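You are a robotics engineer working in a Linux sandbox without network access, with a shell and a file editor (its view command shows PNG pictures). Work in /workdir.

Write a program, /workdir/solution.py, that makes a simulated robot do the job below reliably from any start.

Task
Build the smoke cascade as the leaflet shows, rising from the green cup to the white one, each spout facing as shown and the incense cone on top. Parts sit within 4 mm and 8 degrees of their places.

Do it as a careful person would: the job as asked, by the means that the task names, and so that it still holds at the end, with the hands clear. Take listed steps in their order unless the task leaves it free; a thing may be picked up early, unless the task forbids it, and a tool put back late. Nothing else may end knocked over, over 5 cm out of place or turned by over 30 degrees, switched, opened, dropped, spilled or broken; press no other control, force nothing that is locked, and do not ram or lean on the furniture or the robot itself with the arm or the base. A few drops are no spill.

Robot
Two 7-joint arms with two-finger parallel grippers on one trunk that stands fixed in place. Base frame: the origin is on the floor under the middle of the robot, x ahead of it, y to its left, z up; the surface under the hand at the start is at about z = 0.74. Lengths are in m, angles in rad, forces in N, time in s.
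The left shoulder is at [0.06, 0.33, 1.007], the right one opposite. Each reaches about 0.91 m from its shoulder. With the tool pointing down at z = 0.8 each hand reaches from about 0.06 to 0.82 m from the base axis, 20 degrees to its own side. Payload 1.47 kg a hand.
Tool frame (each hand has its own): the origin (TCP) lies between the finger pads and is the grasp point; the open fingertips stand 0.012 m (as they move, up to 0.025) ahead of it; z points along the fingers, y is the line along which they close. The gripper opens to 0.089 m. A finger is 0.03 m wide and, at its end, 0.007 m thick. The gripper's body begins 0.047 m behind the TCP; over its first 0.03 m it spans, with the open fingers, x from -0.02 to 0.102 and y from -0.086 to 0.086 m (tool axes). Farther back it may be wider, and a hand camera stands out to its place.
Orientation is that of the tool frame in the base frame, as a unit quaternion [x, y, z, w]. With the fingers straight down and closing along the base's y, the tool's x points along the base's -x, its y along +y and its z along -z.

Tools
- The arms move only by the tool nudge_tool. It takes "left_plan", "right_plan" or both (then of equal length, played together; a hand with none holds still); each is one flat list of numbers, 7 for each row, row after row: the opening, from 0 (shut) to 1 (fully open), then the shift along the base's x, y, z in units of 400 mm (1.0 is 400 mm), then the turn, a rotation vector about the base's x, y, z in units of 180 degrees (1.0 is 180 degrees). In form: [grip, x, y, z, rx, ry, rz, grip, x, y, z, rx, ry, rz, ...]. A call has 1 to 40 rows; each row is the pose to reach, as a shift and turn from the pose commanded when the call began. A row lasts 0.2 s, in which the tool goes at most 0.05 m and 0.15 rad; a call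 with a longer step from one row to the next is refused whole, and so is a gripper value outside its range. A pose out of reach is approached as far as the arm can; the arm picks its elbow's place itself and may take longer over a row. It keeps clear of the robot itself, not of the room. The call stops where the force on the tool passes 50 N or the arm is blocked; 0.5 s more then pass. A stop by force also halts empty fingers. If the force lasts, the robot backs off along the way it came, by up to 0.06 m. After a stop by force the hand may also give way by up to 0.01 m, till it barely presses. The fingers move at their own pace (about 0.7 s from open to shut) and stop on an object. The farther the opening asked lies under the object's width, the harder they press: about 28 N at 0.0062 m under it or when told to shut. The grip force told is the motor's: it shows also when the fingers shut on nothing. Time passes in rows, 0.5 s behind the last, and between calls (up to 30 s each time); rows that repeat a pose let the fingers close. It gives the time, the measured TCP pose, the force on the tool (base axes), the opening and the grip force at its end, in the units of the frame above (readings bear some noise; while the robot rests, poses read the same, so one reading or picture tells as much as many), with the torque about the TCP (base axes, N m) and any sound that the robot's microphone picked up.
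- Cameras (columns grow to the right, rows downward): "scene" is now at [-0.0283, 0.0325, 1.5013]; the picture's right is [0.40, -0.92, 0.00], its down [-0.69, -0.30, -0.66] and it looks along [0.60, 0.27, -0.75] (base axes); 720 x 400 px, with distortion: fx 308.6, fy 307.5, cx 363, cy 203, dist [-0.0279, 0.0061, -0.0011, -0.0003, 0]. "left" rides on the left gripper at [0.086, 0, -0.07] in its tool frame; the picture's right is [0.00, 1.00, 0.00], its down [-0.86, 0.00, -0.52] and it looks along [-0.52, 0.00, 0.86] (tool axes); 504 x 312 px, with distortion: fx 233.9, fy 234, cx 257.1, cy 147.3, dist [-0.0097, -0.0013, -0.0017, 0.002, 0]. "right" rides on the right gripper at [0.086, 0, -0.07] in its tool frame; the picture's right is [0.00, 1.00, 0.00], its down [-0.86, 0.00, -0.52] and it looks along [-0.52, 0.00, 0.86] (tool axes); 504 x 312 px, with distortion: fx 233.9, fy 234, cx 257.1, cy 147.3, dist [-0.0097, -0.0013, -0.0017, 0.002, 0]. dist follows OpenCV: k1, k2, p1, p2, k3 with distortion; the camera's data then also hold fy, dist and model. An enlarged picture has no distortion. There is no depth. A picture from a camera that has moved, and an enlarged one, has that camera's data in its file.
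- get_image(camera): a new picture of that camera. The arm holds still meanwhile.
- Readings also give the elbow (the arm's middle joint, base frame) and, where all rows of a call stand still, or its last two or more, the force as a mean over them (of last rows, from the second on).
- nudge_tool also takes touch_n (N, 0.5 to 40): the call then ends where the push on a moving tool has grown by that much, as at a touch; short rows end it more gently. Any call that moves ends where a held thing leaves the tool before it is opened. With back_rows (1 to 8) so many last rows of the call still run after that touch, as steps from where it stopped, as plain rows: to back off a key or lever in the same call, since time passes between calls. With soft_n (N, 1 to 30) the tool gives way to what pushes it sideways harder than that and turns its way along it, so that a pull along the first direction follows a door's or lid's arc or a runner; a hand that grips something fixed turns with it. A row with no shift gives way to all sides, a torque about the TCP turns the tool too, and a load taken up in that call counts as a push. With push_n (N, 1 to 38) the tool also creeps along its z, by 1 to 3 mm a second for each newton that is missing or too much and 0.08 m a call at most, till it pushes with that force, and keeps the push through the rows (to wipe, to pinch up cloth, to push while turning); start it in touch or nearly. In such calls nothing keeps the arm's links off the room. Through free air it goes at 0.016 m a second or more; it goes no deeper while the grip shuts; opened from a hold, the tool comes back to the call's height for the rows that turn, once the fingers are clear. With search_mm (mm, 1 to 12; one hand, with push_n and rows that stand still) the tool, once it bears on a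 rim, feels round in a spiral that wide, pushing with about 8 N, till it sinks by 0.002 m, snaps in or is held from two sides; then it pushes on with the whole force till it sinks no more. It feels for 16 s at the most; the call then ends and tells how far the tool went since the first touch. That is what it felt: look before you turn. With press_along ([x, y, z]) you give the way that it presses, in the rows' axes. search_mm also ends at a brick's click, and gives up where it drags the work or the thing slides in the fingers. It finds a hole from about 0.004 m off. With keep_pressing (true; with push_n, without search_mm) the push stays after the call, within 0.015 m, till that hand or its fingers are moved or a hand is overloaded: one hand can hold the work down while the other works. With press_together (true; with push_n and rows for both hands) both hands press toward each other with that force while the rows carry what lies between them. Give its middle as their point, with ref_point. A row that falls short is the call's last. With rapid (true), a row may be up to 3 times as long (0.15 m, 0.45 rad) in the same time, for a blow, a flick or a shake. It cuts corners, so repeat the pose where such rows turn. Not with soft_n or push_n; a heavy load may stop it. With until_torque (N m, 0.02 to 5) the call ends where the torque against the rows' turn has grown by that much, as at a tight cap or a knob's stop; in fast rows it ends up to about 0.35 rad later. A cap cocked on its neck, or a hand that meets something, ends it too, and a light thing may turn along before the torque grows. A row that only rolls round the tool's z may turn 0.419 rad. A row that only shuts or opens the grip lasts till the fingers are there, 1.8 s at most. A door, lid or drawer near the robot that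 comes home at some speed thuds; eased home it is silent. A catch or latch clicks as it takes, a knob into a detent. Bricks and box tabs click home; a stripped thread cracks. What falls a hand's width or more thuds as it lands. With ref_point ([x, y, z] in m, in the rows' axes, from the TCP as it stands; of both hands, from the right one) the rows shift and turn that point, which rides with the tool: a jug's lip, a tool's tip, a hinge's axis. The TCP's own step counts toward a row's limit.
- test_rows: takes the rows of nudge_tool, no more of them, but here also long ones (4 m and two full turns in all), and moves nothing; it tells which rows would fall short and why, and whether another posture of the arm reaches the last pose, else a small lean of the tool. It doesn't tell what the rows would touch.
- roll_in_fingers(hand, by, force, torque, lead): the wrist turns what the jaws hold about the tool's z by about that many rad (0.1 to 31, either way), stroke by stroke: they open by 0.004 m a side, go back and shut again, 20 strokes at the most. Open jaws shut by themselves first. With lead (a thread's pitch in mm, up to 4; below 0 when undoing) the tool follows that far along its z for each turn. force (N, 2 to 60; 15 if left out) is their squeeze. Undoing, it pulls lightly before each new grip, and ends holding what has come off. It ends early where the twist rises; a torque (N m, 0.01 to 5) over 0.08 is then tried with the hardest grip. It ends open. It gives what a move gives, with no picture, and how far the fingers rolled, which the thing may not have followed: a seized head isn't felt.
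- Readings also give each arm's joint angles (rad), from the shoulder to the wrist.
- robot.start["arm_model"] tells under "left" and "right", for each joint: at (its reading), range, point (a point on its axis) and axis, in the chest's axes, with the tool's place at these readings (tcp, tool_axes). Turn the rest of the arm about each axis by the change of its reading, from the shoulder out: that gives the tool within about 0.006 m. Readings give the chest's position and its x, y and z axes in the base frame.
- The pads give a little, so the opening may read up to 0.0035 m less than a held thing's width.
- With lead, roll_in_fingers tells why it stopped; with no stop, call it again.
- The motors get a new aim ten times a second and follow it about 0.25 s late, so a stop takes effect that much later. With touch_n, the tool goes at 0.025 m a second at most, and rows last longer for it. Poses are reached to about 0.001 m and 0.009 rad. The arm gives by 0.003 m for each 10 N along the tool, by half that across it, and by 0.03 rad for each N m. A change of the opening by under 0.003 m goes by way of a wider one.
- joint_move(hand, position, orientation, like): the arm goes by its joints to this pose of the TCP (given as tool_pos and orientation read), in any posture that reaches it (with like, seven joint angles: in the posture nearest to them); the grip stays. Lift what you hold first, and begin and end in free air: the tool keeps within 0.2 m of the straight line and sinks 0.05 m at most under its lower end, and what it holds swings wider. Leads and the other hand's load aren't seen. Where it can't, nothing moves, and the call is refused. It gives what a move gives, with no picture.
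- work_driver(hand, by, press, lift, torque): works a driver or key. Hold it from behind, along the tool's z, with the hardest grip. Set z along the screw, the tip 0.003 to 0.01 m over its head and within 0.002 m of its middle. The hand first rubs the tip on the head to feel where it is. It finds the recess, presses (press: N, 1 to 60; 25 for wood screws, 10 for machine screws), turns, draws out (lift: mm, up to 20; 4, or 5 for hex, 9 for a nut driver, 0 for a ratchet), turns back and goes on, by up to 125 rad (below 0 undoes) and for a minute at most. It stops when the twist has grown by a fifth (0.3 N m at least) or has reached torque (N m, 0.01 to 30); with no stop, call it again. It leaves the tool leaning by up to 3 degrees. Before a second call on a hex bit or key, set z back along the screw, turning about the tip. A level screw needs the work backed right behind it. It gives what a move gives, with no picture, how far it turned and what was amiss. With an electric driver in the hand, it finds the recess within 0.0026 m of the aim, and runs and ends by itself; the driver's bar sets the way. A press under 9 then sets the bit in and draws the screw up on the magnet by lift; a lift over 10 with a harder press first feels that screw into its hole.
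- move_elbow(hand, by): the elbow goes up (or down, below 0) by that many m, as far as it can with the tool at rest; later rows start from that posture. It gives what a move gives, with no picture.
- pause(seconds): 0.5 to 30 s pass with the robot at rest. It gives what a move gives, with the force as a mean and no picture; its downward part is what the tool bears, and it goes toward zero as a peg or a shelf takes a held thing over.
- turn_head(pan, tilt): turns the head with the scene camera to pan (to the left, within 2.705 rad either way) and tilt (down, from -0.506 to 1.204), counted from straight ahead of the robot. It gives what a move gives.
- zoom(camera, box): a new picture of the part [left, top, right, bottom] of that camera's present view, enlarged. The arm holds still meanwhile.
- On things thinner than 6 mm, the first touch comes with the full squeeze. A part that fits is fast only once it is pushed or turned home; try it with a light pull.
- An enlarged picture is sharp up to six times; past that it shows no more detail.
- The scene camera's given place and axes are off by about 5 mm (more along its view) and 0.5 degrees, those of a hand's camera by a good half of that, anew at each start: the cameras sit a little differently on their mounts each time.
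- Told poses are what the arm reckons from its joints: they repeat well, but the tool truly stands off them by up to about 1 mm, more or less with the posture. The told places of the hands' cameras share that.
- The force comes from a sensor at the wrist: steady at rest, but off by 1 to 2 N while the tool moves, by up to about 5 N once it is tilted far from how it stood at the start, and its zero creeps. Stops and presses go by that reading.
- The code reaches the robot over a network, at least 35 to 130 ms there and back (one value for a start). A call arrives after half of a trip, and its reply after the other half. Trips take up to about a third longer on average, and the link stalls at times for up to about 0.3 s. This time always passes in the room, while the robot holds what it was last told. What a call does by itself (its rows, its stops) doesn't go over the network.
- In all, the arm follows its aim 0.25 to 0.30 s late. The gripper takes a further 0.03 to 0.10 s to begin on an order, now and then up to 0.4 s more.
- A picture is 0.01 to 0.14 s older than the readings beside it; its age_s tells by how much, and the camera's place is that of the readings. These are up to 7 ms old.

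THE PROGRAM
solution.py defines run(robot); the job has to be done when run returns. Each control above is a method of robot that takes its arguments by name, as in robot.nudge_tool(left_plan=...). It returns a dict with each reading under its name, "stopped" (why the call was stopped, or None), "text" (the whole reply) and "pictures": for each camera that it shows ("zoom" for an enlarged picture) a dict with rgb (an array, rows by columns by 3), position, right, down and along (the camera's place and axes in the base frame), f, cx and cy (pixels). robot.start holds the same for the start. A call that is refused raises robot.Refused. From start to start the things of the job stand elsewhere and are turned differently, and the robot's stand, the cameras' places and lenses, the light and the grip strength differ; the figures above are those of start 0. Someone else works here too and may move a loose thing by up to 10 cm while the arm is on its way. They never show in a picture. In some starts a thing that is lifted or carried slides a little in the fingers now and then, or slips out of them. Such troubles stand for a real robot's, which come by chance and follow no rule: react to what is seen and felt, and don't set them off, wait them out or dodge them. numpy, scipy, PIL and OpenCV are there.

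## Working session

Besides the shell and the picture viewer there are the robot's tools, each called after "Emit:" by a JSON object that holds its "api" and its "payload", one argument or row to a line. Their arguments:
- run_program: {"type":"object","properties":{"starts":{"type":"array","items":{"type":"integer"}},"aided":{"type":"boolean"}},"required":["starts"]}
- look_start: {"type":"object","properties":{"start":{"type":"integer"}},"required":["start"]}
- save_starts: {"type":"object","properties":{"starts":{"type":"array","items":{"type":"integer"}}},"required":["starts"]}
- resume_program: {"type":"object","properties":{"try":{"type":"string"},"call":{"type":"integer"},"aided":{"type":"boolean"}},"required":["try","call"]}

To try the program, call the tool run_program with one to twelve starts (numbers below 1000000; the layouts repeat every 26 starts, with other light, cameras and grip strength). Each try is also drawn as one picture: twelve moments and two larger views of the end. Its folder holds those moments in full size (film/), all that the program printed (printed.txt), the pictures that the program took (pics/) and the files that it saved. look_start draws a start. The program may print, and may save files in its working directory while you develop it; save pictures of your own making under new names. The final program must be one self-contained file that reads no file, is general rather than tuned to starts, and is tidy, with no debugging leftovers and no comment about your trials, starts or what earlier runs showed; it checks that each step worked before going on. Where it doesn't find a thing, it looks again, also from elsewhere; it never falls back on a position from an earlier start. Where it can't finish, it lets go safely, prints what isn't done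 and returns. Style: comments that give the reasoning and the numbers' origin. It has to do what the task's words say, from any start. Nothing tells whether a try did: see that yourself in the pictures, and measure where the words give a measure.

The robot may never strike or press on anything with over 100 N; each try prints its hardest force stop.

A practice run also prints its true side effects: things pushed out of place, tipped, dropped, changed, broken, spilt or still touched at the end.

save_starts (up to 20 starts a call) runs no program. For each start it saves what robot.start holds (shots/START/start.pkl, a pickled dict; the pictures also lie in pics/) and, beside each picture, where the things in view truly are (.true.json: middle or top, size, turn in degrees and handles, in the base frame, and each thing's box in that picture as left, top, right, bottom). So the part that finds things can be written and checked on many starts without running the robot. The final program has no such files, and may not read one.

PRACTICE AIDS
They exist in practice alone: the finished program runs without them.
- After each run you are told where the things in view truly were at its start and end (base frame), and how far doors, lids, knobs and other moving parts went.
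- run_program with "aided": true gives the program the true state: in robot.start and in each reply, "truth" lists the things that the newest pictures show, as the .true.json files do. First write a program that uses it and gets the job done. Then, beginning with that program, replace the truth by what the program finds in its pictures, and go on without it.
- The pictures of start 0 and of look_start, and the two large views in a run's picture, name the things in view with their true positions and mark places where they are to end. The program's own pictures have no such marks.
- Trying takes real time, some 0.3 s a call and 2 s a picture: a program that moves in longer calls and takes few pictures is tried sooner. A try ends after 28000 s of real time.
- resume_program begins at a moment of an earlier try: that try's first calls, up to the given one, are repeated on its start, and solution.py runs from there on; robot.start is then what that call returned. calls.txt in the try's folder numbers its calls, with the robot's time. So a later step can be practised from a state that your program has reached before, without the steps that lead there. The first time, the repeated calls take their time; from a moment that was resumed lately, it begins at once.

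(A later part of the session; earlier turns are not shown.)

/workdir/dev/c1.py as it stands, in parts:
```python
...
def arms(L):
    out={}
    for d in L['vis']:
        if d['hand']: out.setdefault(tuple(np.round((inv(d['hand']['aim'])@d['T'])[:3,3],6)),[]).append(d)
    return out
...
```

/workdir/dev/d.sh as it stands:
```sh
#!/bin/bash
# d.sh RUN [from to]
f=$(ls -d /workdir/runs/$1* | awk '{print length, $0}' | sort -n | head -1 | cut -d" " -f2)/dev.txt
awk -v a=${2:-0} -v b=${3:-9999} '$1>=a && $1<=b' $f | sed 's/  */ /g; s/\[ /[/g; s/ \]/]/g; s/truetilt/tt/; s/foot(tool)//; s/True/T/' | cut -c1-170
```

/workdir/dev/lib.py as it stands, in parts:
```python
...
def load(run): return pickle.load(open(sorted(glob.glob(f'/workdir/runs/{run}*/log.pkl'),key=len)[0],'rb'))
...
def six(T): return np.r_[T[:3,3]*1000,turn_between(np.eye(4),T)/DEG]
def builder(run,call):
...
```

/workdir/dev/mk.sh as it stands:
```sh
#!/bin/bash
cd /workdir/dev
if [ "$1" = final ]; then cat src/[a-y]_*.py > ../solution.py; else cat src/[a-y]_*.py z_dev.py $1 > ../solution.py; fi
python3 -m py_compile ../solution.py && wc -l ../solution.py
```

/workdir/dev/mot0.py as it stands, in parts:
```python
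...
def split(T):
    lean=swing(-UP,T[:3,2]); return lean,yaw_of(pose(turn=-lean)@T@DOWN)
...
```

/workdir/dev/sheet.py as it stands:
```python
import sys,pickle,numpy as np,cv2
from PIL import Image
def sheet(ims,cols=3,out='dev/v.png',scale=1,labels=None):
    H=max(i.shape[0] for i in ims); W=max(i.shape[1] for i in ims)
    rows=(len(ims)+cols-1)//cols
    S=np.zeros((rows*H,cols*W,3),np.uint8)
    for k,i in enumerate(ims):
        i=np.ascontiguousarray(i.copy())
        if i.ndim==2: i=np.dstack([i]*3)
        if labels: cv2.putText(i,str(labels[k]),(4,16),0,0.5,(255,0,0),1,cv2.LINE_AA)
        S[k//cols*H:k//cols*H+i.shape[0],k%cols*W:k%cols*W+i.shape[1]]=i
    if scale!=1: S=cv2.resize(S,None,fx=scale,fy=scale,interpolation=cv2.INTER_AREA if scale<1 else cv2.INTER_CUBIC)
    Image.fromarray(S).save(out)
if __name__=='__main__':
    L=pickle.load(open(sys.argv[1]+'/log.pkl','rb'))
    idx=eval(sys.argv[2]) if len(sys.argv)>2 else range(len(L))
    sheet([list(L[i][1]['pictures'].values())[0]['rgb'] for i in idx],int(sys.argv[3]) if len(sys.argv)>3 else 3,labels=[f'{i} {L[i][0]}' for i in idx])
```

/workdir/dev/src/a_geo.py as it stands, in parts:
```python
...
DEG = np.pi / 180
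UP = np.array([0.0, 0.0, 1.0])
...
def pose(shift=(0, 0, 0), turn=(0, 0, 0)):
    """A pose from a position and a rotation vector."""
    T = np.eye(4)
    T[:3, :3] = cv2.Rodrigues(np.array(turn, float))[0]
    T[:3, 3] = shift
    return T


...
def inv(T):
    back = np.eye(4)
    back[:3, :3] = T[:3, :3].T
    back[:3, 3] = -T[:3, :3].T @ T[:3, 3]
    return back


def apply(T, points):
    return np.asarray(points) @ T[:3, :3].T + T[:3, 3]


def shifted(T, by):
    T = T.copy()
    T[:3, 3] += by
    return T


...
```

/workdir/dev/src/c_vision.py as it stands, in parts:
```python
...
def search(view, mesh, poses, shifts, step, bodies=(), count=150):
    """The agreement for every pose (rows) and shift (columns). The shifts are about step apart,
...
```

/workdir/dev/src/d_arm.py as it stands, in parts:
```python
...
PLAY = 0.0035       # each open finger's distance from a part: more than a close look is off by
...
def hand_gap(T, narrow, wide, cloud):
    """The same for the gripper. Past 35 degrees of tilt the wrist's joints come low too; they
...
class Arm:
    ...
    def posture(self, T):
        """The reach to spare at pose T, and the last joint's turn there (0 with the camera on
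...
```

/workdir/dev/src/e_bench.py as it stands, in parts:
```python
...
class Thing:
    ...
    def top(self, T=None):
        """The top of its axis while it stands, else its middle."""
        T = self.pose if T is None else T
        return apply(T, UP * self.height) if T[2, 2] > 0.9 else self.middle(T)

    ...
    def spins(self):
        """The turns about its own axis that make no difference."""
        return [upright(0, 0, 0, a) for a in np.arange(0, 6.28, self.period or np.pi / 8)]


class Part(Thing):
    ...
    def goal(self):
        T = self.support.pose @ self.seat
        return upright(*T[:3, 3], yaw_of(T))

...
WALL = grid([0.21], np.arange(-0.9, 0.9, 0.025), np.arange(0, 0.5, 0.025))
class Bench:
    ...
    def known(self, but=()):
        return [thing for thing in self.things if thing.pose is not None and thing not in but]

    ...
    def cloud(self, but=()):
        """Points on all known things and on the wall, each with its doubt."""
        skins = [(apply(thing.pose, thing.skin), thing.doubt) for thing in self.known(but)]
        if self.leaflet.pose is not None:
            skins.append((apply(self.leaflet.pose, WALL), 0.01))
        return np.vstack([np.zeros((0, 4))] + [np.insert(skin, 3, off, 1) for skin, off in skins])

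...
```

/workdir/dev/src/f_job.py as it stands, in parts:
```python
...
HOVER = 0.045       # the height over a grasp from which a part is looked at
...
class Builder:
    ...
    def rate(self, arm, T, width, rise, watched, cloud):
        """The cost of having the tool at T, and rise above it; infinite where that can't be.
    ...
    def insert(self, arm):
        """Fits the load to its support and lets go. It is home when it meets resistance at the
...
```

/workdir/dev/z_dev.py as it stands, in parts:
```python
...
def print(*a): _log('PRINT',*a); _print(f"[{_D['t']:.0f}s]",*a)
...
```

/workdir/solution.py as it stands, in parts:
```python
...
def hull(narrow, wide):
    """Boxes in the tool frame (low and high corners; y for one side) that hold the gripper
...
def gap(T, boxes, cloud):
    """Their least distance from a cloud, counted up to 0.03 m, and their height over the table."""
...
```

Emit:
{"api": "run_program", "payload": {
  "starts": [96,97,98,99,100,101,102,103,104,105,106,107],
  "aided": false
}}

```text
start 96: the program ran to its end; ended at 368 s after 220 calls; force stops 0; side effects: none; picture: runs/045_start96/film.png
truly, at the start (base frame, m): black basin middle [0.563, 0.091, 0.753], turned -6.0 degrees; shortest stem middle [0.81, 0.261, 0.773], turned -73.0 degrees; green spouted cup middle [0.539, -0.311, 0.756], turned 82.0 degrees; short stem middle [0.783, 0.349, 0.785], turned -73.0 degrees; yellow spouted cup middle [0.545, 0.43, 0.756], turned -169.0 degrees; long stem middle [0.823, 0.217, 0.797], turned -73.0 degrees; blue spouted cup middle [0.491, -0.088, 0.756], turned -57.0 degrees; longest stem middle [0.797, 0.305, 0.809], turned -73.0 degrees; white spouted cup middle [0.498, 0.322, 0.756], turned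 -78.0 degrees; brass cone collar middle [0.493, -0.22, 0.753], turned 153.0 degrees; incense cone middle [0.6, -0.059, 0.758], turned 154.0 degrees; leaflet middle [0.776, -0.059, 0.873], turned -91.0 degrees
truly, at the end (base frame, m): black basin middle [0.563, 0.091, 0.753], turned -6.0 degrees; shortest stem middle [0.604, 0.069, 0.773], turned -96.0 degrees; green spouted cup middle [0.604, 0.063, 0.803], turned -96.0 degrees; short stem middle [0.561, 0.074, 0.785], turned -96.0 degrees; yellow spouted cup middle [0.567, 0.073, 0.827], turned -6.0 degrees; long stem middle [0.823, 0.216, 0.797], turned -73.0 degrees; blue spouted cup middle [0.491, -0.088, 0.756], turned -57.0 degrees; longest stem middle [0.797, 0.304, 0.809], turned -73.0 degrees; white spouted cup middle [0.498, 0.322, 0.756], turned -78.0 degrees; brass cone collar middle [0.493, -0.22, 0.753], turned 153.0 degrees; incense cone middle [0.6, -0.059, 0.758], turned 154.0 degrees
Trying again: no room can be made to get at the long stem.
Trying again: no room can be made to get at the long stem.
Trying again: no room can be made to get at the long stem.
Trying again: no room can be made to get at the long stem.
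Trying again: no room can be made to get at the long stem.
Trying again: no room can be made to get at the long stem.
Trying again: no room can be made to get at the long stem.
Stopped: no room can be made to get at the long stem.
Not fitted: long stem, blue cup, longest stem, white cup, collar, incense cone.

start 97: the program ran to its end; ended at 453 s after 319 calls; force stops 0; side effects: none; picture: runs/045_start97/film.png
truly, at the start (base frame, m): black basin middle [0.499, 0.483, 0.753], turned 54.0 degrees; shortest stem middle [0.413, 0.673, 0.773], turned -46.0 degrees; green spouted cup middle [0.617, 0.137, 0.756], turned -179.0 degrees; short stem middle [0.349, 0.739, 0.785], turned -46.0 degrees; yellow spouted cup middle [0.191, 0.597, 0.756], turned -89.0 degrees; long stem middle [0.445, 0.639, 0.797], turned -46.0 degrees; blue spouted cup middle [0.34, 0.389, 0.756], turned -146.0 degrees; longest stem middle [0.381, 0.706, 0.809], turned -46.0 degrees; white spouted cup middle [0.285, 0.442, 0.756], turned -136.0 degrees; brass cone collar middle [0.612, 0.256, 0.753], turned -19.0 degrees; incense cone middle [0.785, 0.267, 0.758], turned -31.0 degrees; stem holder middle [0.397, 0.689, 0.752], turned -46.0 degrees
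truly, at the end (base frame, m): black basin middle [0.499, 0.483, 0.753], turned 54.0 degrees; shortest stem middle [0.539, 0.509, 0.773], turned -36.0 degrees; green spouted cup middle [0.544, 0.505, 0.803], turned -37.0 degrees; short stem middle [0.514, 0.473, 0.785], turned 54.0 degrees; yellow spouted cup middle [0.517, 0.478, 0.827], turned 54.0 degrees; long stem middle [0.478, 0.499, 0.797], turned 144.0 degrees; blue spouted cup middle [0.483, 0.495, 0.851], turned -36.0 degrees; longest stem middle [0.452, 0.463, 0.809], turned 54.0 degrees; white spouted cup middle [0.456, 0.468, 0.875], turned 54.0 degrees; brass cone collar middle [0.453, 0.462, 0.89], turned 13.0 degrees; incense cone middle [0.453, 0.463, 0.916], turned 1.0 degrees; stem holder middle [0.397, 0.689, 0.752], turned -46.0 degrees
The smoke cascade is built.

start 98: the program ran to its end; ended at 467 s after 323 calls; force stops 0; side effects: none; picture: runs/045_start98/film.png
truly, at the start (base frame, m): black basin middle [0.602, -0.077, 0.753], turned -96.0 degrees; shortest stem middle [0.66, 0.213, 0.773], turned -95.0 degrees; green spouted cup middle [0.505, 0.086, 0.756], turned -149.0 degrees; short stem middle [0.668, 0.305, 0.785], turned -95.0 degrees; yellow spouted cup middle [0.432, 0.312, 0.756], turned 47.0 degrees; long stem middle [0.655, 0.168, 0.797], turned -95.0 degrees; blue spouted cup middle [0.609, -0.301, 0.756], turned 160.0 degrees; longest stem middle [0.664, 0.259, 0.809], turned -95.0 degrees; white spouted cup middle [0.582, 0.402, 0.756], turned 152.0 degrees; brass cone collar middle [0.456, -0.037, 0.753], turned -3.0 degrees; incense cone middle [0.49, -0.239, 0.758], turned 38.0 degrees; raw paste bar middle [0.355, 0.895,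 0.746], turned -90.0 degrees; raw paste bar middle [0.402, 0.895, 0.746], turned -90.0 degrees; raw paste bar middle [0.449, 0.895, 0.746], turned -90.0 degrees; raw paste bar middle [0.496, 0.895, 0.746], turned -90.0 degrees; wooden punch middle [0.545, 0.895, 0.756], turned -90.0 degrees
truly, at the end (base frame, m): black basin middle [0.602, -0.077, 0.753], turned -96.0 degrees; shortest stem middle [0.58, -0.12, 0.773], turned -96.0 degrees; green spouted cup middle [0.574, -0.119, 0.803], turned 174.0 degrees; short stem middle [0.584, -0.076, 0.785], turned -95.0 degrees; yellow spouted cup middle [0.584, -0.082, 0.827], turned -95.0 degrees; long stem middle [0.628, -0.08, 0.797], turned -96.0 degrees; blue spouted cup middle [0.622, -0.08, 0.851], turned 174.0 degrees; longest stem middle [0.633, -0.036, 0.809], turned -6.0 degrees; white spouted cup middle [0.632, -0.043, 0.875], turned -96.0 degrees; brass cone collar middle [0.632, -0.037, 0.89], turned -9.0 degrees; incense cone middle [0.633, -0.037, 0.916], turned 55.0 degrees
The smoke cascade is built.

start 99: the program ran to its end; ended at 435 s after 325 calls; force stops 0; side effects: none; picture: runs/045_start99/film.png
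truly, at the start (base frame, m): black basin middle [0.494, 0.442, 0.753], turned -136.0 degrees; shortest stem middle [0.383, 0.6, 0.773], turned -11.0 degrees; green spouted cup middle [0.444, 0.26, 0.756], turned 87.0 degrees; short stem middle [0.293, 0.619, 0.785], turned -11.0 degrees; yellow spouted cup middle [0.317, 0.408, 0.756], turned -175.0 degrees; long stem middle [0.428, 0.591, 0.797], turned -11.0 degrees; blue spouted cup middle [0.707, 0.142, 0.756], turned -171.0 degrees; longest stem middle [0.338, 0.609, 0.809], turned -11.0 degrees; brass cone collar middle [0.659, 0.249, 0.753], turned -49.0 degrees; incense cone middle [0.78, 0.357, 0.758], turned -99.0 degrees; stem holder middle [0.36, 0.605, 0.752], turned -11.0 degrees; leaflet middle [0.613, 0.66, 0.873], turned -42.0 degrees
truly, at the end (base frame, m): black basin middle [0.494, 0.442, 0.753], turned -136.0 degrees; shortest stem middle [0.45, 0.425, 0.773], turned -47.0 degrees; green spouted cup middle [0.445, 0.43, 0.803], turned 133.0 degrees; short stem middle [0.481, 0.455, 0.785], turned 44.0 degrees; yellow spouted cup middle [0.477, 0.451, 0.827], turned -137.0 degrees; long stem middle [0.512, 0.423, 0.797], turned -137.0 degrees; blue spouted cup middle [0.508, 0.427, 0.851], turned 133.0 degrees; longest stem middle [0.544, 0.454, 0.809], turned 44.0 degrees; white spouted cup middle [0.539, 0.449, 0.875], turned -136.0 degrees; brass cone collar middle [0.544, 0.453, 0.89], turned -28.0 degrees; incense cone middle [0.544, 0.454, 0.916], turned -33.0 degrees; stem holder middle [0.36, 0.605, 0.752], turned -11.0 degrees
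The smoke cascade is built.

start 100: the program ran to its end; ended at 506 s after 344 calls; force stops 0; side effects: none; picture: runs/045_start100/film.png
truly, at the start (base frame, m): black basin middle [0.563, -0.119, 0.753], turned -69.0 degrees; shortest stem middle [0.655, 0.221, 0.773], turned -87.0 degrees; green spouted cup middle [0.386, -0.089, 0.756], turned 97.0 degrees; short stem middle [0.65, 0.312, 0.785], turned -87.0 degrees; yellow spouted cup middle [0.487, 0.418, 0.756], turned -136.0 degrees; long stem middle [0.657, 0.175, 0.797], turned -87.0 degrees; blue spouted cup middle [0.509, -0.285, 0.756], turned -116.0 degrees; longest stem middle [0.653, 0.266, 0.809], turned -87.0 degrees; white spouted cup middle [0.442, 0.205, 0.756], turned -178.0 degrees; brass cone collar middle [0.664, -0.348, 0.753], turned -99.0 degrees; incense cone middle [0.717, -0.32, 0.758], turned -82.0 degrees; raw paste bar middle [0.449, 0.845, 0.746], turned -90.0 degrees; wooden punch middle [0.545, 0.845, 0.756], turned -90.0 degrees; raw paste bar middle [0.496, 0.845, 0.746], turned -90.0 degrees; raw paste bar middle [0.402, 0.845, 0.746], turned -90.0 degrees; wooden punch middle [0.593, 0.845, 0.756], turned -90.0 degrees
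truly, at the end (base frame, m): black basin middle [0.563, -0.119, 0.753], turned -69.0 degrees; shortest stem middle [0.561, -0.167, 0.773], turned -69.0 degrees; green spouted cup middle [0.555, -0.169, 0.803], turned -159.0 degrees; short stem middle [0.545, -0.126, 0.785], turned 111.0 degrees; yellow spouted cup middle [0.548, -0.132, 0.827], turned -69.0 degrees; long stem middle [0.587, -0.11, 0.797], turned -70.0 degrees; blue spouted cup middle [0.581, -0.113, 0.851], turned -160.0 degrees; longest stem middle [0.571, -0.069, 0.809], turned 20.0 degrees; white spouted cup middle [0.574, -0.075, 0.875], turned -70.0 degrees; brass cone collar middle [0.572, -0.069, 0.89], turned -80.0 degrees; incense cone middle [0.572, -0.069, 0.916], turned -61.0 degrees
The smoke cascade is built.

start 101: the program ran to its end; ended at 495 s after 336 calls; force stops 0; side effects: none; picture: runs/045_start101/film.png
truly, at the start (base frame, m): black basin middle [0.705, 0.091, 0.753], turned -83.0 degrees; shortest stem middle [0.735, 0.309, 0.773], turned -78.0 degrees; green spouted cup middle [0.746, -0.263, 0.756], turned 122.0 degrees; short stem middle [0.715, 0.399, 0.785], turned -78.0 degrees; yellow spouted cup middle [0.538, 0.296, 0.756], turned -109.0 degrees; long stem middle [0.744, 0.264, 0.797], turned -78.0 degrees; blue spouted cup middle [0.627, -0.092, 0.756], turned 9.0 degrees; longest stem middle [0.725, 0.354, 0.809], turned -78.0 degrees; white spouted cup middle [0.625, 0.246, 0.756], turned -164.0 degrees; brass cone collar middle [0.707, -0.058, 0.753], turned 2.0 degrees; incense cone middle [0.568, -0.051, 0.758], turned -88.0 degrees; raw paste bar middle [0.455, 0.895, 0.746], turned -90.0 degrees
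truly, at the end (base frame, m): black basin middle [0.705, 0.091, 0.753], turned -83.0 degrees; green spouted cup middle [0.686, 0.044, 0.803], turned -174.0 degrees; short stem middle [0.687, 0.089, 0.785], turned 98.0 degrees; yellow spouted cup middle [0.688, 0.083, 0.827], turned -83.0 degrees; long stem middle [0.731, 0.094, 0.797], turned -83.0 degrees; blue spouted cup middle [0.725, 0.093, 0.851], turned -173.0 degrees; longest stem middle [0.726, 0.138, 0.809], turned 7.0 degrees; white spouted cup middle [0.727, 0.132, 0.875], turned -82.0 degrees; brass cone collar middle [0.726, 0.138, 0.89], turned 9.0 degrees; incense cone middle [0.727, 0.137, 0.916], turned -60.0 degrees
The smoke cascade is built.

start 102: the program ran to its end; ended at 580 s after 375 calls; force stops 0; side effects: none; picture: runs/045_start102/film.png
truly, at the start (base frame, m): black basin middle [0.585, 0.048, 0.753], turned 97.0 degrees; shortest stem middle [0.733, 0.189, 0.773], turned -87.0 degrees; green spouted cup middle [0.713, -0.296, 0.756], turned 134.0 degrees; short stem middle [0.727, 0.281, 0.785], turned -87.0 degrees; yellow spouted cup middle [0.706, -0.113, 0.756], turned -92.0 degrees; long stem middle [0.736, 0.143, 0.797], turned -87.0 degrees; blue spouted cup middle [0.547, -0.13, 0.756], turned 4.0 degrees; longest stem middle [0.73, 0.235, 0.809], turned -87.0 degrees; white spouted cup middle [0.699, 0.404, 0.756], turned 136.0 degrees; brass cone collar middle [0.802, -0.365, 0.753], turned 157.0 degrees; incense cone middle [0.664, -0.184, 0.758], turned 175.0 degrees; raw paste bar middle [0.455, 0.845, 0.746], turned -90.0 degrees; raw paste bar middle [0.502, 0.845, 0.746], turned -90.0 degrees; raw paste bar middle [0.549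, 0.845, 0.746], turned -90.0 degrees; raw paste bar middle [0.596, 0.845, 0.746], turned -90.0 degrees; wooden punch middle [0.645, 0.845, 0.756], turned -90.0 degrees
truly, at the end (base frame, m): black basin middle [0.585, 0.048, 0.753], turned 97.0 degrees; shortest stem middle [0.598, 0.094, 0.773], turned -84.0 degrees; green spouted cup middle [0.604, 0.095, 0.803], turned 7.0 degrees; short stem middle [0.603, 0.05, 0.785], turned -83.0 degrees; yellow spouted cup middle [0.602, 0.056, 0.827], turned 100.0 degrees; long stem middle [0.559, 0.045, 0.797], turned 97.0 degrees; blue spouted cup middle [0.565, 0.046, 0.851], turned 7.0 degrees; longest stem middle [0.564, 0.001, 0.809], turned -83.0 degrees; white spouted cup middle [0.563, 0.007, 0.875], turned 97.0 degrees; brass cone collar middle [0.564, 0.002, 0.89], turned -169.0 degrees; incense cone middle [0.564, 0.003, 0.916], turned -156.0 degrees
Trying again: the collar has slipped out of the fingers.
The smoke cascade is built.

start 103: the program ran to its end; ended at 471 s after 341 calls; force stops 0; side effects: none; picture: runs/045_start103/film.png
truly, at the start (base frame, m): black basin middle [0.589, 0.069, 0.753], turned -89.0 degrees; shortest stem middle [0.645, 0.285, 0.773], turned -86.0 degrees; green spouted cup middle [0.617, -0.126, 0.756], turned 43.0 degrees; short stem middle [0.638, 0.377, 0.785], turned -86.0 degrees; yellow spouted cup middle [0.449, -0.138, 0.756], turned -63.0 degrees; long stem middle [0.649, 0.239, 0.797], turned -86.0 degrees; blue spouted cup middle [0.467, -0.28, 0.756], turned 37.0 degrees; longest stem middle [0.642, 0.331, 0.809], turned -86.0 degrees; white spouted cup middle [0.551, 0.301, 0.756], turned 135.0 degrees; brass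 cone collar middle [0.382, 0.083, 0.753], turned 121.0 degrees; incense cone middle [0.521, -0.073, 0.758], turned -158.0 degrees; stem holder middle [0.643, 0.308, 0.752], turned -86.0 degrees; leaflet middle [0.798, 0.183, 0.873], turned -91.0 degrees
truly, at the end (base frame, m): black basin middle [0.589, 0.07, 0.753], turned -89.0 degrees; shortest stem middle [0.572, 0.025, 0.773], turned -89.0 degrees; green spouted cup middle [0.565, 0.025, 0.803], turned -178.0 degrees; short stem middle [0.571, 0.069, 0.785], turned -89.0 degrees; yellow spouted cup middle [0.571, 0.063, 0.827], turned -89.0 degrees; long stem middle [0.615, 0.07, 0.797], turned 1.0 degrees; blue spouted cup middle [0.609, 0.07, 0.851], turned -179.0 degrees; longest stem middle [0.614, 0.114, 0.809], turned 1.0 degrees; white spouted cup middle [0.614, 0.108, 0.875], turned -90.0 degrees; brass cone collar middle [0.614, 0.114, 0.89], turned 143.0 degrees; incense cone middle [0.615, 0.114, 0.916], turned -132.0 degrees
The smoke cascade is built.

start 104: the program ran to its end; ended at 451 s after 331 calls; force stops 0; side effects: none; picture: runs/045_start104/film.png
truly, at the start (base frame, m): black basin middle [0.582, 0.11, 0.753], turned -92.0 degrees; shortest stem middle [0.599, 0.296, 0.773], turned -105.0 degrees; green spouted cup middle [0.565, -0.131, 0.756], turned 117.0 degrees; short stem middle [0.623, 0.385, 0.785], turned -105.0 degrees; yellow spouted cup middle [0.446, 0.294, 0.756], turned -80.0 degrees; long stem middle [0.587, 0.252, 0.797], turned -105.0 degrees; blue spouted cup middle [0.419, 0.118, 0.756], turned 107.0 degrees; longest stem middle [0.611, 0.341, 0.809], turned -105.0 degrees; white spouted cup middle [0.497, 0.437,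 0.756], turned -11.0 degrees; brass cone collar middle [0.772, -0.238, 0.753], turned 175.0 degrees; incense cone middle [0.539, -0.019, 0.758], turned 172.0 degrees; stem holder middle [0.605, 0.319, 0.752], turned -105.0 degrees; leaflet middle [0.8, 0.086, 0.873], turned -86.0 degrees
truly, at the end (base frame, m): black basin middle [0.582, 0.11, 0.753], turned -92.0 degrees; shortest stem middle [0.562, 0.066, 0.773], turned -92.0 degrees; green spouted cup middle [0.556, 0.066, 0.803], turned 179.0 degrees; short stem middle [0.564, 0.11, 0.785], turned -92.0 degrees; yellow spouted cup middle [0.564, 0.104, 0.827], turned -92.0 degrees; long stem middle [0.608, 0.109, 0.797], turned 178.0 degrees; blue spouted cup middle [0.602, 0.109, 0.851], turned 178.0 degrees; longest stem middle [0.609, 0.153, 0.809], turned -92.0 degrees; white spouted cup middle [0.609, 0.147, 0.875], turned -92.0 degrees; brass cone collar middle [0.611, 0.153, 0.89], turned -137.0 degrees; incense cone middle [0.611, 0.153, 0.916], turned -168.0 degrees
The smoke cascade is built.

start 105: the program ran to its end; ended at 506 s after 357 calls; force stops 0; side effects: none; picture: runs/045_start105/film.png
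truly, at the start (base frame, m): black basin middle [0.533, 0.076, 0.753], turned 177.0 degrees; shortest stem middle [0.689, 0.221, 0.773], turned -84.0 degrees; green spouted cup middle [0.474, -0.322, 0.756], turned -121.0 degrees; short stem middle [0.68, 0.312, 0.785], turned -84.0 degrees; yellow spouted cup middle [0.691, 0.082, 0.756], turned -146.0 degrees; long stem middle [0.693, 0.175, 0.797], turned -84.0 degrees; blue spouted cup middle [0.478, -0.15, 0.756], turned -138.0 degrees; longest stem middle [0.684, 0.267, 0.809], turned -84.0 degrees; white spouted cup middle [0.77, 0.301, 0.756], turned -88.0 degrees; brass cone collar middle [0.589, -0.097, 0.753], turned 38.0 degrees; incense cone middle [0.704, -0.149, 0.758], turned -106.0 degrees; raw paste bar middle [0.452, 0.845, 0.746], turned -90.0 degrees; raw paste bar middle [0.405, 0.845, 0.746], turned -90.0 degrees; raw paste bar middle [0.499, 0.845, 0.746], turned -90.0 degrees; raw paste bar middle [0.546, 0.845, 0.746], turned -90.0 degrees; wooden punch middle [0.595, 0.845, 0.756], turned -90.0 degrees
truly, at the end (base frame, m): black basin middle [0.533, 0.076, 0.753], turned 177.0 degrees; shortest stem middle [0.49, 0.097, 0.773], turned -93.0 degrees; green spouted cup middle [0.49, 0.103, 0.803], turned 87.0 degrees; short stem middle [0.534, 0.094, 0.785], turned -3.0 degrees; yellow spouted cup middle [0.528, 0.094, 0.827], turned 178.0 degrees; long stem middle [0.531, 0.05, 0.797], turned 177.0 degrees; blue spouted cup middle [0.532, 0.056, 0.851], turned 87.0 degrees; longest stem middle [0.575, 0.048, 0.809], turned -3.0 degrees; white spouted cup middle [0.569, 0.048, 0.875], turned 178.0 degrees; brass cone collar middle [0.576, 0.048, 0.89], turned 57.0 degrees; incense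 cone middle [0.576, 0.048, 0.916], turned -88.0 degrees
The smoke cascade is built.

start 106: the program ran to its end; ended at 485 s after 340 calls; force stops 0; side effects: none; picture: runs/045_start106/film.png
truly, at the start (base frame, m): black basin middle [0.673, -0.003, 0.753], turned -168.0 degrees; shortest stem middle [0.734, 0.214, 0.773], turned -58.0 degrees; green spouted cup middle [0.611, -0.187, 0.756], turned -101.0 degrees; short stem middle [0.685, 0.293, 0.785], turned -58.0 degrees; yellow spouted cup middle [0.553, 0.23, 0.756], turned 165.0 degrees; long stem middle [0.758, 0.175, 0.797], turned -58.0 degrees; blue spouted cup middle [0.513, -0.295, 0.756], turned 1.0 degrees; longest stem middle [0.709, 0.254, 0.809], turned -58.0 degrees; white spouted cup middle [0.485, 0.025, 0.756], turned -123.0 degrees; brass cone collar middle [0.501, -0.174, 0.753], turned 120.0 degrees; incense cone middle [0.732, -0.158, 0.758], turned -73.0 degrees; raw paste bar middle [0.455, 0.845, 0.746], turned -90.0 degrees; raw paste bar middle [0.502, 0.845, 0.746], turned -90.0 degrees; raw paste bar middle [0.549, 0.845, 0.746], turned -90.0 degrees; raw paste bar middle [0.596, 0.845, 0.746], turned -90.0 degrees; wooden punch middle [0.645, 0.845, 0.756], turned -90.0 degrees
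truly, at the end (base frame, m): black basin middle [0.673, -0.003, 0.753], turned -168.0 degrees; shortest stem middle [0.626, 0.006, 0.773], turned -78.0 degrees; green spouted cup middle [0.625, 0.012, 0.803], turned 101.0 degrees; short stem middle [0.669, 0.015, 0.785], turned 12.0 degrees; yellow spouted cup middle [0.663, 0.014, 0.827], turned -168.0 degrees; long stem middle [0.678, -0.028, 0.797], turned -168.0 degrees; blue spouted cup middle [0.677, -0.022, 0.851], turned 101.0 degrees; longest stem middle [0.721, -0.019, 0.809], turned -78.0 degrees; white spouted cup middle [0.716, -0.02, 0.875], turned -168.0 degrees; brass cone collar middle [0.722, -0.019, 0.89], turned 133.0 degrees; incense cone middle [0.723, -0.019, 0.916], turned -61.0 degrees
The smoke cascade is built.

start 107: the program ran to its end; ended at 460 s after 328 calls; force stops 0; side effects: none; picture: runs/045_start107/film.png
truly, at the start (base frame, m): black basin middle [0.601, 0.014, 0.753], turned -90.0 degrees; shortest stem middle [0.638, 0.227, 0.773], turned -91.0 degrees; green spouted cup middle [0.463, -0.358, 0.756], turned 118.0 degrees; short stem middle [0.64, 0.319, 0.785], turned -91.0 degrees; yellow spouted cup middle [0.544, 0.318, 0.756], turned 152.0 degrees; long stem middle [0.637, 0.181, 0.797], turned -91.0 degrees; blue spouted cup middle [0.454, -0.08, 0.756], turned 10.0 degrees; longest stem middle [0.639, 0.273, 0.809], turned -91.0 degrees; white spouted cup middle [0.444, 0.273, 0.756], turned -47.0 degrees; brass cone collar middle [0.552, -0.132, 0.753], turned -26.0 degrees; incense cone middle [0.505, -0.284, 0.758], turned -10.0 degrees; raw paste bar middle [0.449, 0.845, 0.746], turned -90.0 degrees; raw paste bar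 middle [0.402, 0.845, 0.746], turned -90.0 degrees; raw paste bar middle [0.496, 0.845, 0.746], turned -90.0 degrees; wooden punch middle [0.545, 0.845, 0.756], turned -90.0 degrees; raw paste bar middle [0.355, 0.845, 0.746], turned -90.0 degrees
truly, at the end (base frame, m): black basin middle [0.601, 0.014, 0.753], turned -90.0 degrees; shortest stem middle [0.583, -0.03, 0.773], turned -90.0 degrees; green spouted cup middle [0.576, -0.03, 0.803], turned -180.0 degrees; short stem middle [0.583, 0.013, 0.785], turned -90.0 degrees; yellow spouted cup middle [0.583, 0.008, 0.827], turned -91.0 degrees; long stem middle [0.627, 0.014, 0.797], turned 180.0 degrees; blue spouted cup middle [0.621, 0.014, 0.851], turned -180.0 degrees; longest stem middle [0.627, 0.058, 0.809], turned -90.0 degrees; white spouted cup middle [0.627, 0.052, 0.875], turned -90.0 degrees; brass cone collar middle [0.627, 0.057, 0.89], turned -4.0 degrees; incense cone middle [0.628, 0.058, 0.916], turned 11.0 degrees
The smoke cascade is built.
```

View /workdir/runs/045_start96/film.png

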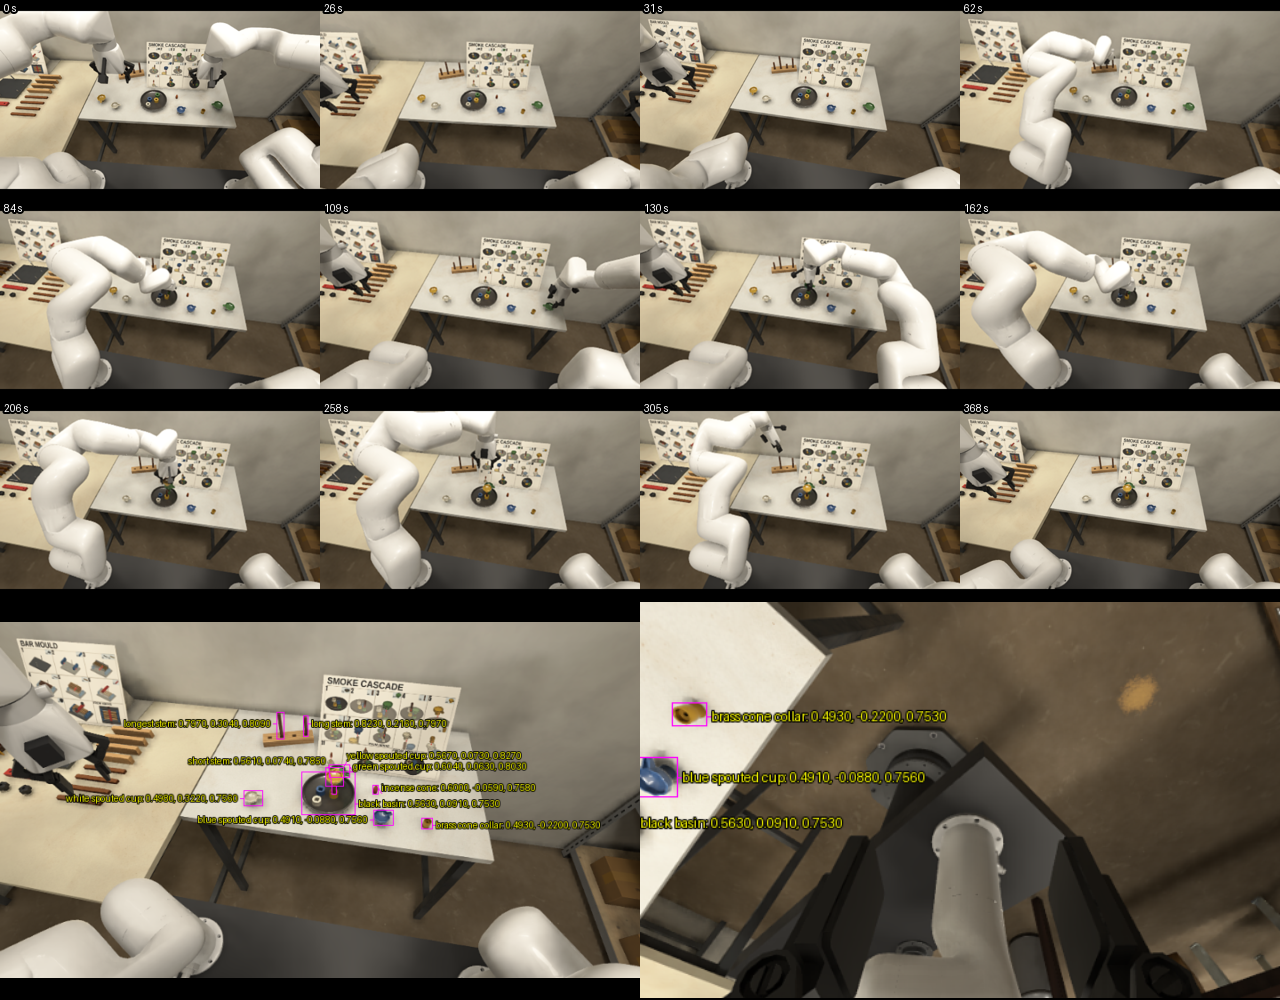

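```bash
cd /workdir/dev; ls ../runs | grep -E "start(18|44|70|96)$"; for r in $(ls ../runs | grep -E "start(18|44|70)$" | tail -3); do echo == $r; grep -E "PLAN (long|short)|leaflet|PRINT" ../runs/$r/dev.txt | cut -c1-150 | head -12; done; ./mk.sh
```

```text
021_start44
032_start44
045_start96
== 021_start44
  28.4 #26 v1 find leaflet True 1.9s 
  48.1 #30 v8 track leaflet True m0.60 sh0.56 d[-10.4   0.4] [0.  0.  0.3] 
  51.4 #32 PLAN shortest stem left tilt33 post[98.5 -0.5] stop None 0.4s
 126.8 #92 PLAN short stem left tilt24 post[106.   -0.3] stop None 0.1s
 208.3 #156 PLAN long stem left tilt24 post[35.7 -0.5] stop None 0.1s
 280.5 #214 PLAN longest stem left tilt24 post[87.1 -0.4] stop None 0.1s
== 032_start44
  28.4 #22 v1 find leaflet True 0.9s lean0 
  48.8 #33 v8 track leaflet True m0.78 sh0.18 d[11.8  4.1] -0.4 
  52.7 #35 PLAN shortest stem left c5.1 w12 tilt-33 post[99.1 -0.6]  0.1s
  73.1 #47 PRINT Trying again: dropped.
  83.9 #53 PLAN shortest stem NONE 0.5s
  83.9 #53 PLAN long stem NONE 0.5s
  83.9 #53 PRINT Trying again: no hold on the long stem is free and in reach.
  97.1 #59 PLAN shortest stem NONE 0.3s
  97.1 #59 PLAN long stem NONE 0.4s
  97.1 #59 PRINT Trying again: no hold on the long stem is free and in reach.
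 110.2 #65 PLAN shortest stem NONE 0.3s
 110.2 #65 PLAN long stem NONE 0.5s
2233 ../solution.py
```

Emit:
{"api": "run_program", "payload": {
  "starts": [96],
  "aided": true
}}

```text
start 96: the program ran to its end; ended at 381 s after 246 calls; force stops 0; side effects: none; picture: runs/046_start96/film.png
truly, at the start (base frame, m): black basin middle [0.563, 0.091, 0.753], turned -6.0 degrees; shortest stem middle [0.81, 0.261, 0.773], turned -73.0 degrees; green spouted cup middle [0.539, -0.311, 0.756], turned 82.0 degrees; short stem middle [0.783, 0.349, 0.785], turned -73.0 degrees; yellow spouted cup middle [0.545, 0.43, 0.756], turned -169.0 degrees; long stem middle [0.823, 0.217, 0.797], turned -73.0 degrees; blue spouted cup middle [0.491, -0.088, 0.756], turned -57.0 degrees; longest stem middle [0.797, 0.305, 0.809], turned -73.0 degrees; white spouted cup middle [0.498, 0.322, 0.756], turned -78.0 degrees; brass cone collar middle [0.493, -0.22, 0.753], turned 153.0 degrees; incense cone middle [0.6, -0.059, 0.758], turned 154.0 degrees; leaflet middle [0.776, -0.059, 0.873], turned -91.0 degrees
truly, at the end (base frame, m): black basin middle [0.563, 0.091, 0.753], turned -6.0 degrees; shortest stem middle [0.605, 0.069, 0.773], turned -96.0 degrees; green spouted cup middle [0.604, 0.063, 0.803], turned -96.0 degrees; short stem middle [0.561, 0.073, 0.785], turned -96.0 degrees; yellow spouted cup middle [0.567, 0.072, 0.827], turned -6.0 degrees; long stem middle [0.823, 0.216, 0.797], turned -73.0 degrees; blue spouted cup middle [0.491, -0.088, 0.756], turned -57.0 degrees; longest stem middle [0.797, 0.304, 0.809], turned -73.0 degrees; white spouted cup middle [0.498, 0.322, 0.756], turned -78.0 degrees; brass cone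 collar middle [0.493, -0.22, 0.753], turned 153.0 degrees; incense cone middle [0.6, -0.059, 0.758], turned 154.0 degrees
[244s] Trying again: no room can be made to get at the long stem.
[261s] Trying again: no room can be made to get at the long stem.
[280s] Trying again: no room can be made to get at the long stem.
[299s] Trying again: no room can be made to get at the long stem.
[317s] Trying again: no room can be made to get at the long stem.
[337s] Trying again: no room can be made to get at the long stem.
[357s] Trying again: no room can be made to get at the long stem.
[376s] Stopped: no room can be made to get at the long stem.
[381s] Not fitted: long stem, blue cup, longest stem, white cup, collar, incense cone.
```

```bash
cd /workdir/dev; ./d.sh 046_start96 0 262 | grep -E "PLAN|leaflet|holder|PRINT" | cut -c1-140
cat > q10.py <<'EOF'
from lib import *
L=load('046_start96'); k=[k for k in sorted(L['states'])]; 
import re
call=int(re.search(r'#(\d+) PLAN long stem',open('/workdir/runs/046_start96/dev.txt').read())[1])
b,N=builder('046_start96',call); B=b.bench; p=N['long stem']; arm=b.arms[0]
print('leaflet',six(B.leaflet.pose),B.leaflet.doubt,'stem in leaflet frame',apply(inv(B.leaflet.pose),p.top()), p.doubt)
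skins={t.name:np.insert(apply(t.pose,t.skin),3,t.doubt,1) for t in B.known([p])}; skins['wall']=np.insert(apply(B.leaflet.pose,WALL),3,0.01,1)
for cost,hold in p.holds:
    if abs(cost-round(cost,1))>1e-9 or cost>3.4: continue
    for si,sp in enumerate(p.spins()):
        T=p.pose@sp@hold
        r=[arm.posture(shifted(T,UP*u))[0] for u in (0,HOVER)]
        if min(r)<0.0: continue
        g={n:min(hand_gap(shifted(T,UP*u),p.width,p.width+2*PLAY,c)[0] for u in (0,HOVER/2,HOVER)) for n,c in skins.items()}
        n=min(g,key=g.get)
        G=[b.rate(arm,p.goal()@s@hold,p.width,0.04,p.top(p.goal()),B.cloud([p])) for s in p.spins()]
        print(f"c{cost:.1f} spin{si} tilt{np.arcsin(-T[2,0])/DEG:.0f} reach{min(r)*1000:.0f} roll{arm.posture(T)[1]:.2f} {n} {g[n]*1000:.1f} wall {g['wall']*1000:.0f} goal",np.array(G))
EOF
python3 q10.py | head -40
```

```text
 29.3 #22 v1 find leaflet T 0.7s lean0 
 31.2 #28 v5 find stem holder T 1.8s lean0 
 47.2 #33 v8 track leaflet T m0.77 sh0.20 d[4.1 -6.] -0.3 
 51.1 #35 v11 track stem holder T m0.83 sh0.84 d[9.5 -1.1] -0.2 err [1.5 -1.3 0.] -0.3 tt 0
 51.1 #35 PLAN shortest stem left c5.1 w12 tilt-33 post[98. -0.6] 0.1s
 122.8 #100 PLAN green cup right c1.0 w55 tilt0 post[203.5 1.3] 0.0s
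 165.2 #127 PLAN short stem left c4.0 w12 tilt-24 post[106.4 -0.3] 0.1s
 210.4 #158 PLAN yellow cup left c0.8 w52 tilt0 post[223.9 -0.4] 0.0s
 244.1 #183 PLAN long stem NONE 2.7s
 244.1 #183 PLAN long stem NONE 0.6s
 244.1 #183 PLAN long stem NONE 0.5s
 244.1 #183 PRINT Trying again: no room can be made to get at the long stem.
 251.5 #185 v36 track stem holder T m0.87 sh0.93 d[1.3 1.1] -0.1 err [1.4 1. 0.] -0.2 tt 0
 261.0 #191 PLAN long stem NONE 0.4s
 261.0 #191 PLAN long stem NONE 0.3s
 261.0 #191 PRINT Trying again: no room can be made to get at the long stem.
leaflet [681.94 -62.1  740.     0.     0.    -0.66] 0.000881917432870473 stem in leaflet frame [0.14 0.28 0.11] 0.02
c1.6 spin3 tilt16 reach7 roll2.65 leaflet -1.5 wall 20 goal [ inf  inf  inf 4.22]
c1.6 spin1 tilt-16 reach7 roll-0.49 wall -17.6 wall -18 goal [ inf 3.91  inf  inf]
c2.4 spin3 tilt24 reach38 roll2.61 leaflet -5.0 wall 24 goal [ inf  inf  inf 3.79]
c2.4 spin1 tilt-24 reach38 roll-0.53 leaflet -5.0 wall -4 goal [ inf 3.47  inf  inf]
c2.6 spin3 tilt16 reach14 roll2.65 leaflet -3.9 wall 24 goal [ inf  inf  inf 0.41]
c2.6 spin1 tilt-16 reach14 roll-0.49 wall -12.7 wall -13 goal [inf 0.1 inf inf]
c2.6 spin3 tilt16 reach6 roll2.65 leaflet -1.5 wall 20 goal [inf 4.3 inf 4.2]
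c2.6 spin1 tilt-16 reach6 roll-0.49 wall -18.7 wall -19 goal [ inf 3.89  inf 4.61]
c3.3 spin3 tilt33 reach69 roll2.55 leaflet -7.9 wall 27 goal [ inf  inf  inf 2.86]
c3.3 spin1 tilt-33 reach69 roll-0.59 leaflet -7.9 wall 2 goal [ inf 2.54  inf  inf]
c3.4 spin3 tilt24 reach45 roll2.61 leaflet -7.0 wall 28 goal [ inf  inf  inf 0.41]
c3.4 spin1 tilt-24 reach31 roll-0.52 wall -12.2 wall -12 goal [ inf  inf  inf 0.43]
c3.4 spin3 tilt24 reach31 roll2.62 leaflet -2.7 wall 20 goal [ inf 0.12  inf  inf]
c3.4 spin1 tilt-24 reach45 roll-0.53 leaflet -7.0 wall 0 goal [ inf 0.09  inf  inf]
c3.4 spin3 tilt24 reach37 roll2.61 leaflet -4.4 wall 25 goal [ inf  inf  inf 3.55]
c3.4 spin1 tilt-24 reach37 roll-0.53 wall -5.8 wall -6 goal [ inf 3.23  inf  inf]
```

```bash
cd /workdir/dev; cat > q11.py <<'EOF'
from lib import *
b,N=builder('046_start96',191); B=b.bench; p=N['long stem']; arm=b.arms[0]
c=np.insert(apply(B.leaflet.pose,B.leaflet.skin),3,B.leaflet.doubt,1)
names='plate back l1 l2 l3 body wrist plug cam strut'.split()
for cost,hold in p.holds:
    for si,sp in enumerate(p.spins()):
        T=p.pose@sp@hold; tl=np.arcsin(-T[2,0])/DEG
        if min(arm.posture(shifted(T,UP*u))[0] for u in (0,HOVER))<0.01 or cost>4.1: continue
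        bx=hull(p.width,p.width+2*PLAY); out=[]
        for i,n in enumerate(names):
            g=[gap(shifted(T,UP*u),(bx[0][i:i+1],bx[1][i:i+1]),c)[0]*1000 for u in (0,HOVER/2,HOVER)]
            if min(g)<4:
                u=(0,HOVER/2,HOVER)[np.argmin(g)]; q=apply(inv(shifted(T,UP*u)),c[:,:3]); m,h=(bx[0][i]+bx[1][i])/2,(bx[1][i]-bx[0][i])/2
                qq=q.copy(); qq[:,1]=abs(qq[:,1]); k=(abs(qq-m)-h).max(1).argmin()
                out.append(f"{n}{np.array(g).round(0)}@{(q[k]*1000).round(0)}")
        print(f"c{cost:.1f} s{si} t{tl:.0f}",*out)
EOF
python3 q11.py | head -24; grep -n "def hull" -A18 ../runs/021_start44/solution.py | cut -c1-130; ls /workdir/dev /workdir | tr '\n' ' ' | cut -c1-1500
```

```text
c2.2 s3 t16 l3[-0. -1. -1.]@[  8. -62. -80.] body[-1.  1.  2.]@[ 35. -55. -68.]
c2.2 s1 t-16 l3[-0. -1. -1.]@[ -8.  62. -80.] body[1. 2. 3.]@[-27.  56. -77.]
c2.4 s3 t24 l3[-4. -3. -1.]@[  6. -59. -84.] body[-2. -0.  1.]@[ 32. -54. -69.]
c2.4 s1 t-24 l3[-4. -3. -1.]@[ -6.  59. -84.] body[-0.  1.  2.]@[-23.  56. -77.]
c2.6 s3 t16 l3[-2. -2. -1.]@[  8. -60. -86.] body[-1. -0.  2.]@[ 32. -55. -68.]
c2.6 s1 t-16 l3[-2. -2. -1.]@[ -8.  60. -86.] body[1. 1. 2.]@[-24.  56. -77.]
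c3.0 s3 t24 l3[-5. -3. -2.]@[  6. -58. -81.] body[-3. -1.  1.]@[ 32. -53. -66.]
c3.0 s1 t-24 l3[-3. -2. -1.]@[ -6.  60. -88.] body[1. 1. 3.]@[-23.  56. -80.]
c3.0 s3 t24 l3[-3. -2. -1.]@[  6. -60. -88.] body[-1.  1.  1.]@[ 32. -55. -73.]
c3.0 s1 t-24 l3[-5. -3. -2.]@[ -6.  58. -81.] body[-1.  1.  1.]@[-22.  55. -73.]
c3.3 s3 t33 l3[-7. -5. -3.]@[  2. -56. -82.] body[-4. -3.  1.]@[ 28. -52. -68.]
c3.3 s1 t-33 l3[-7. -5. -3.]@[ -2.  56. -82.] body[-3. -1.  1.]@[-23.  53. -70.]
c3.4 s3 t24 l3[-6. -4. -3.]@[  5. -57. -84.] body[-3. -2.  1.]@[ 29. -53. -66.]
c3.4 s1 t-24 l3[-1. -1.  0.]@[ -7.  62. -81.] body[1. 2. 4.]@[-26.  56. -80.]
c3.4 s3 t24 l3[-1. -1.  0.]@[  7. -62. -81.] body[-1.  1.  2.]@[ 35. -55. -73.]
c3.4 s1 t-24 l3[-6. -4. -3.]@[ -5.  57. -84.] body[-2. -0.  1.]@[-24.  54. -69.]
c3.4 s3 t24 l3[-4. -2. -1.]@[  5. -59. -87.] body[-2. -0.  2.]@[ 34. -54. -66.]
c3.4 s1 t-24 l3[-4. -2. -1.]@[ -5.  59. -87.] body[-0.  1.  2.]@[-24.  56. -73.]
c3.6 s3 t16 l3[-2. -1. -1.]@[  5. -61. -87.] body[-1. -0.  3.]@[ 33. -55. -64.]
c3.6 s1 t-16 l3[-2. -1. -1.]@[ -5.  61. -87.] body[1. 1. 3.]@[-25.  56. -73.]
c3.9 s3 t33 l3[-8. -6. -4.]@[  2. -56. -79.] body[-5. -3.  1.]@[ 28. -51. -65.]
c3.9 s1 t-33 l3[-6. -4. -2.]@[ -2.  57. -84.] body[-2. -0.  1.]@[-23.  54. -73.]
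c3.9 s3 t33 l3[-6. -4. -2.]@[  2. -57. -84.] body[-3. -1.  1.]@[ 28. -53. -70.]
c3.9 s1 t-33 l3[-8. -6. -4.]@[ -2.  56. -79.] body[-3. -1.  1.]@[-18.  53. -70.]
481:def hull(narrow, wide):
482-    """Boxes in the tool frame (low and high corners; y for one side) that hold the gripper
483-    at all openings from narrow to wide. The sizes are from side views of it."""
484-    y0, y1, tip = narrow / 2 / MM, wide / 2 / MM, fingertip(narrow) / MM
485-    boxes = np.array([(-15.5, 15.5, y0, y1 + 7, tip - 40, tip),         # plate
486-                      (-8, 8, y0, y1 + 14, tip - 50, tip - 8),          # its backing
487-                      (-15, 15, y0, y1 + 20, -60, tip - 36),            # the linkage, in steps
488-                      (-15, 15, y0, y1 + 34, -80, tip - 46),
489-                      (-10, 10, y0, y1 + 53, -90, tip - 53),
490-                      (-25, 35, -55, 55, -100, -43),                    # body
491-                      (-42, 42, -55, 55, -250, -100),                   # body and wrist
492-                      (-60, -30, -20, 20, -122, -82),                   # plug
493-                      (70, 115, -16, 16, -102, -62),                    # camera
494-                      (35, 85, -6, 6, -130, -88)]) * MM                 # its strut
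495-    return boxes[:, 0::2], boxes[:, 1::2]
496-
497-
498-def gap(T, boxes, cloud):
499-    """The least distance from boxes at pose T (mirrored in y) to the points of a cloud,
/workdir: __pycache__ dev pics runs shots solution.py start0  /workdir/dev: all0.png all1.png all2.png base.py basin_fit.pkl c1.py c2.py c3.py c4.py case.txt d.sh e.sh ed.py empty.py final_v1.py fit_basin.py fit_fing.py fit_parts.py fit_parts2.py fitlib.py g1.py g2.py g3.py g4.py g5.py geo.py hist.py lib.py mk.sh mot0.py p1.py p2.py p3.py q.py q1.py q10.py q11.py q2.py q3.py q4.py q5.py q6.py q7.py q8.py q9.py reg.py reg2.py reg3.py reg4.py replay.py sheet.py show.py show2.py slides.py src src_b src_bak_0725 src_c src_old stats.py t1.py t2.py t3.py t4.py t5.py t6.py v.png v2.png x1.py x2.py x3.py x4.py x5.py x6.py x7.py x8.py x9.py z_data.py z_dev.py 
```

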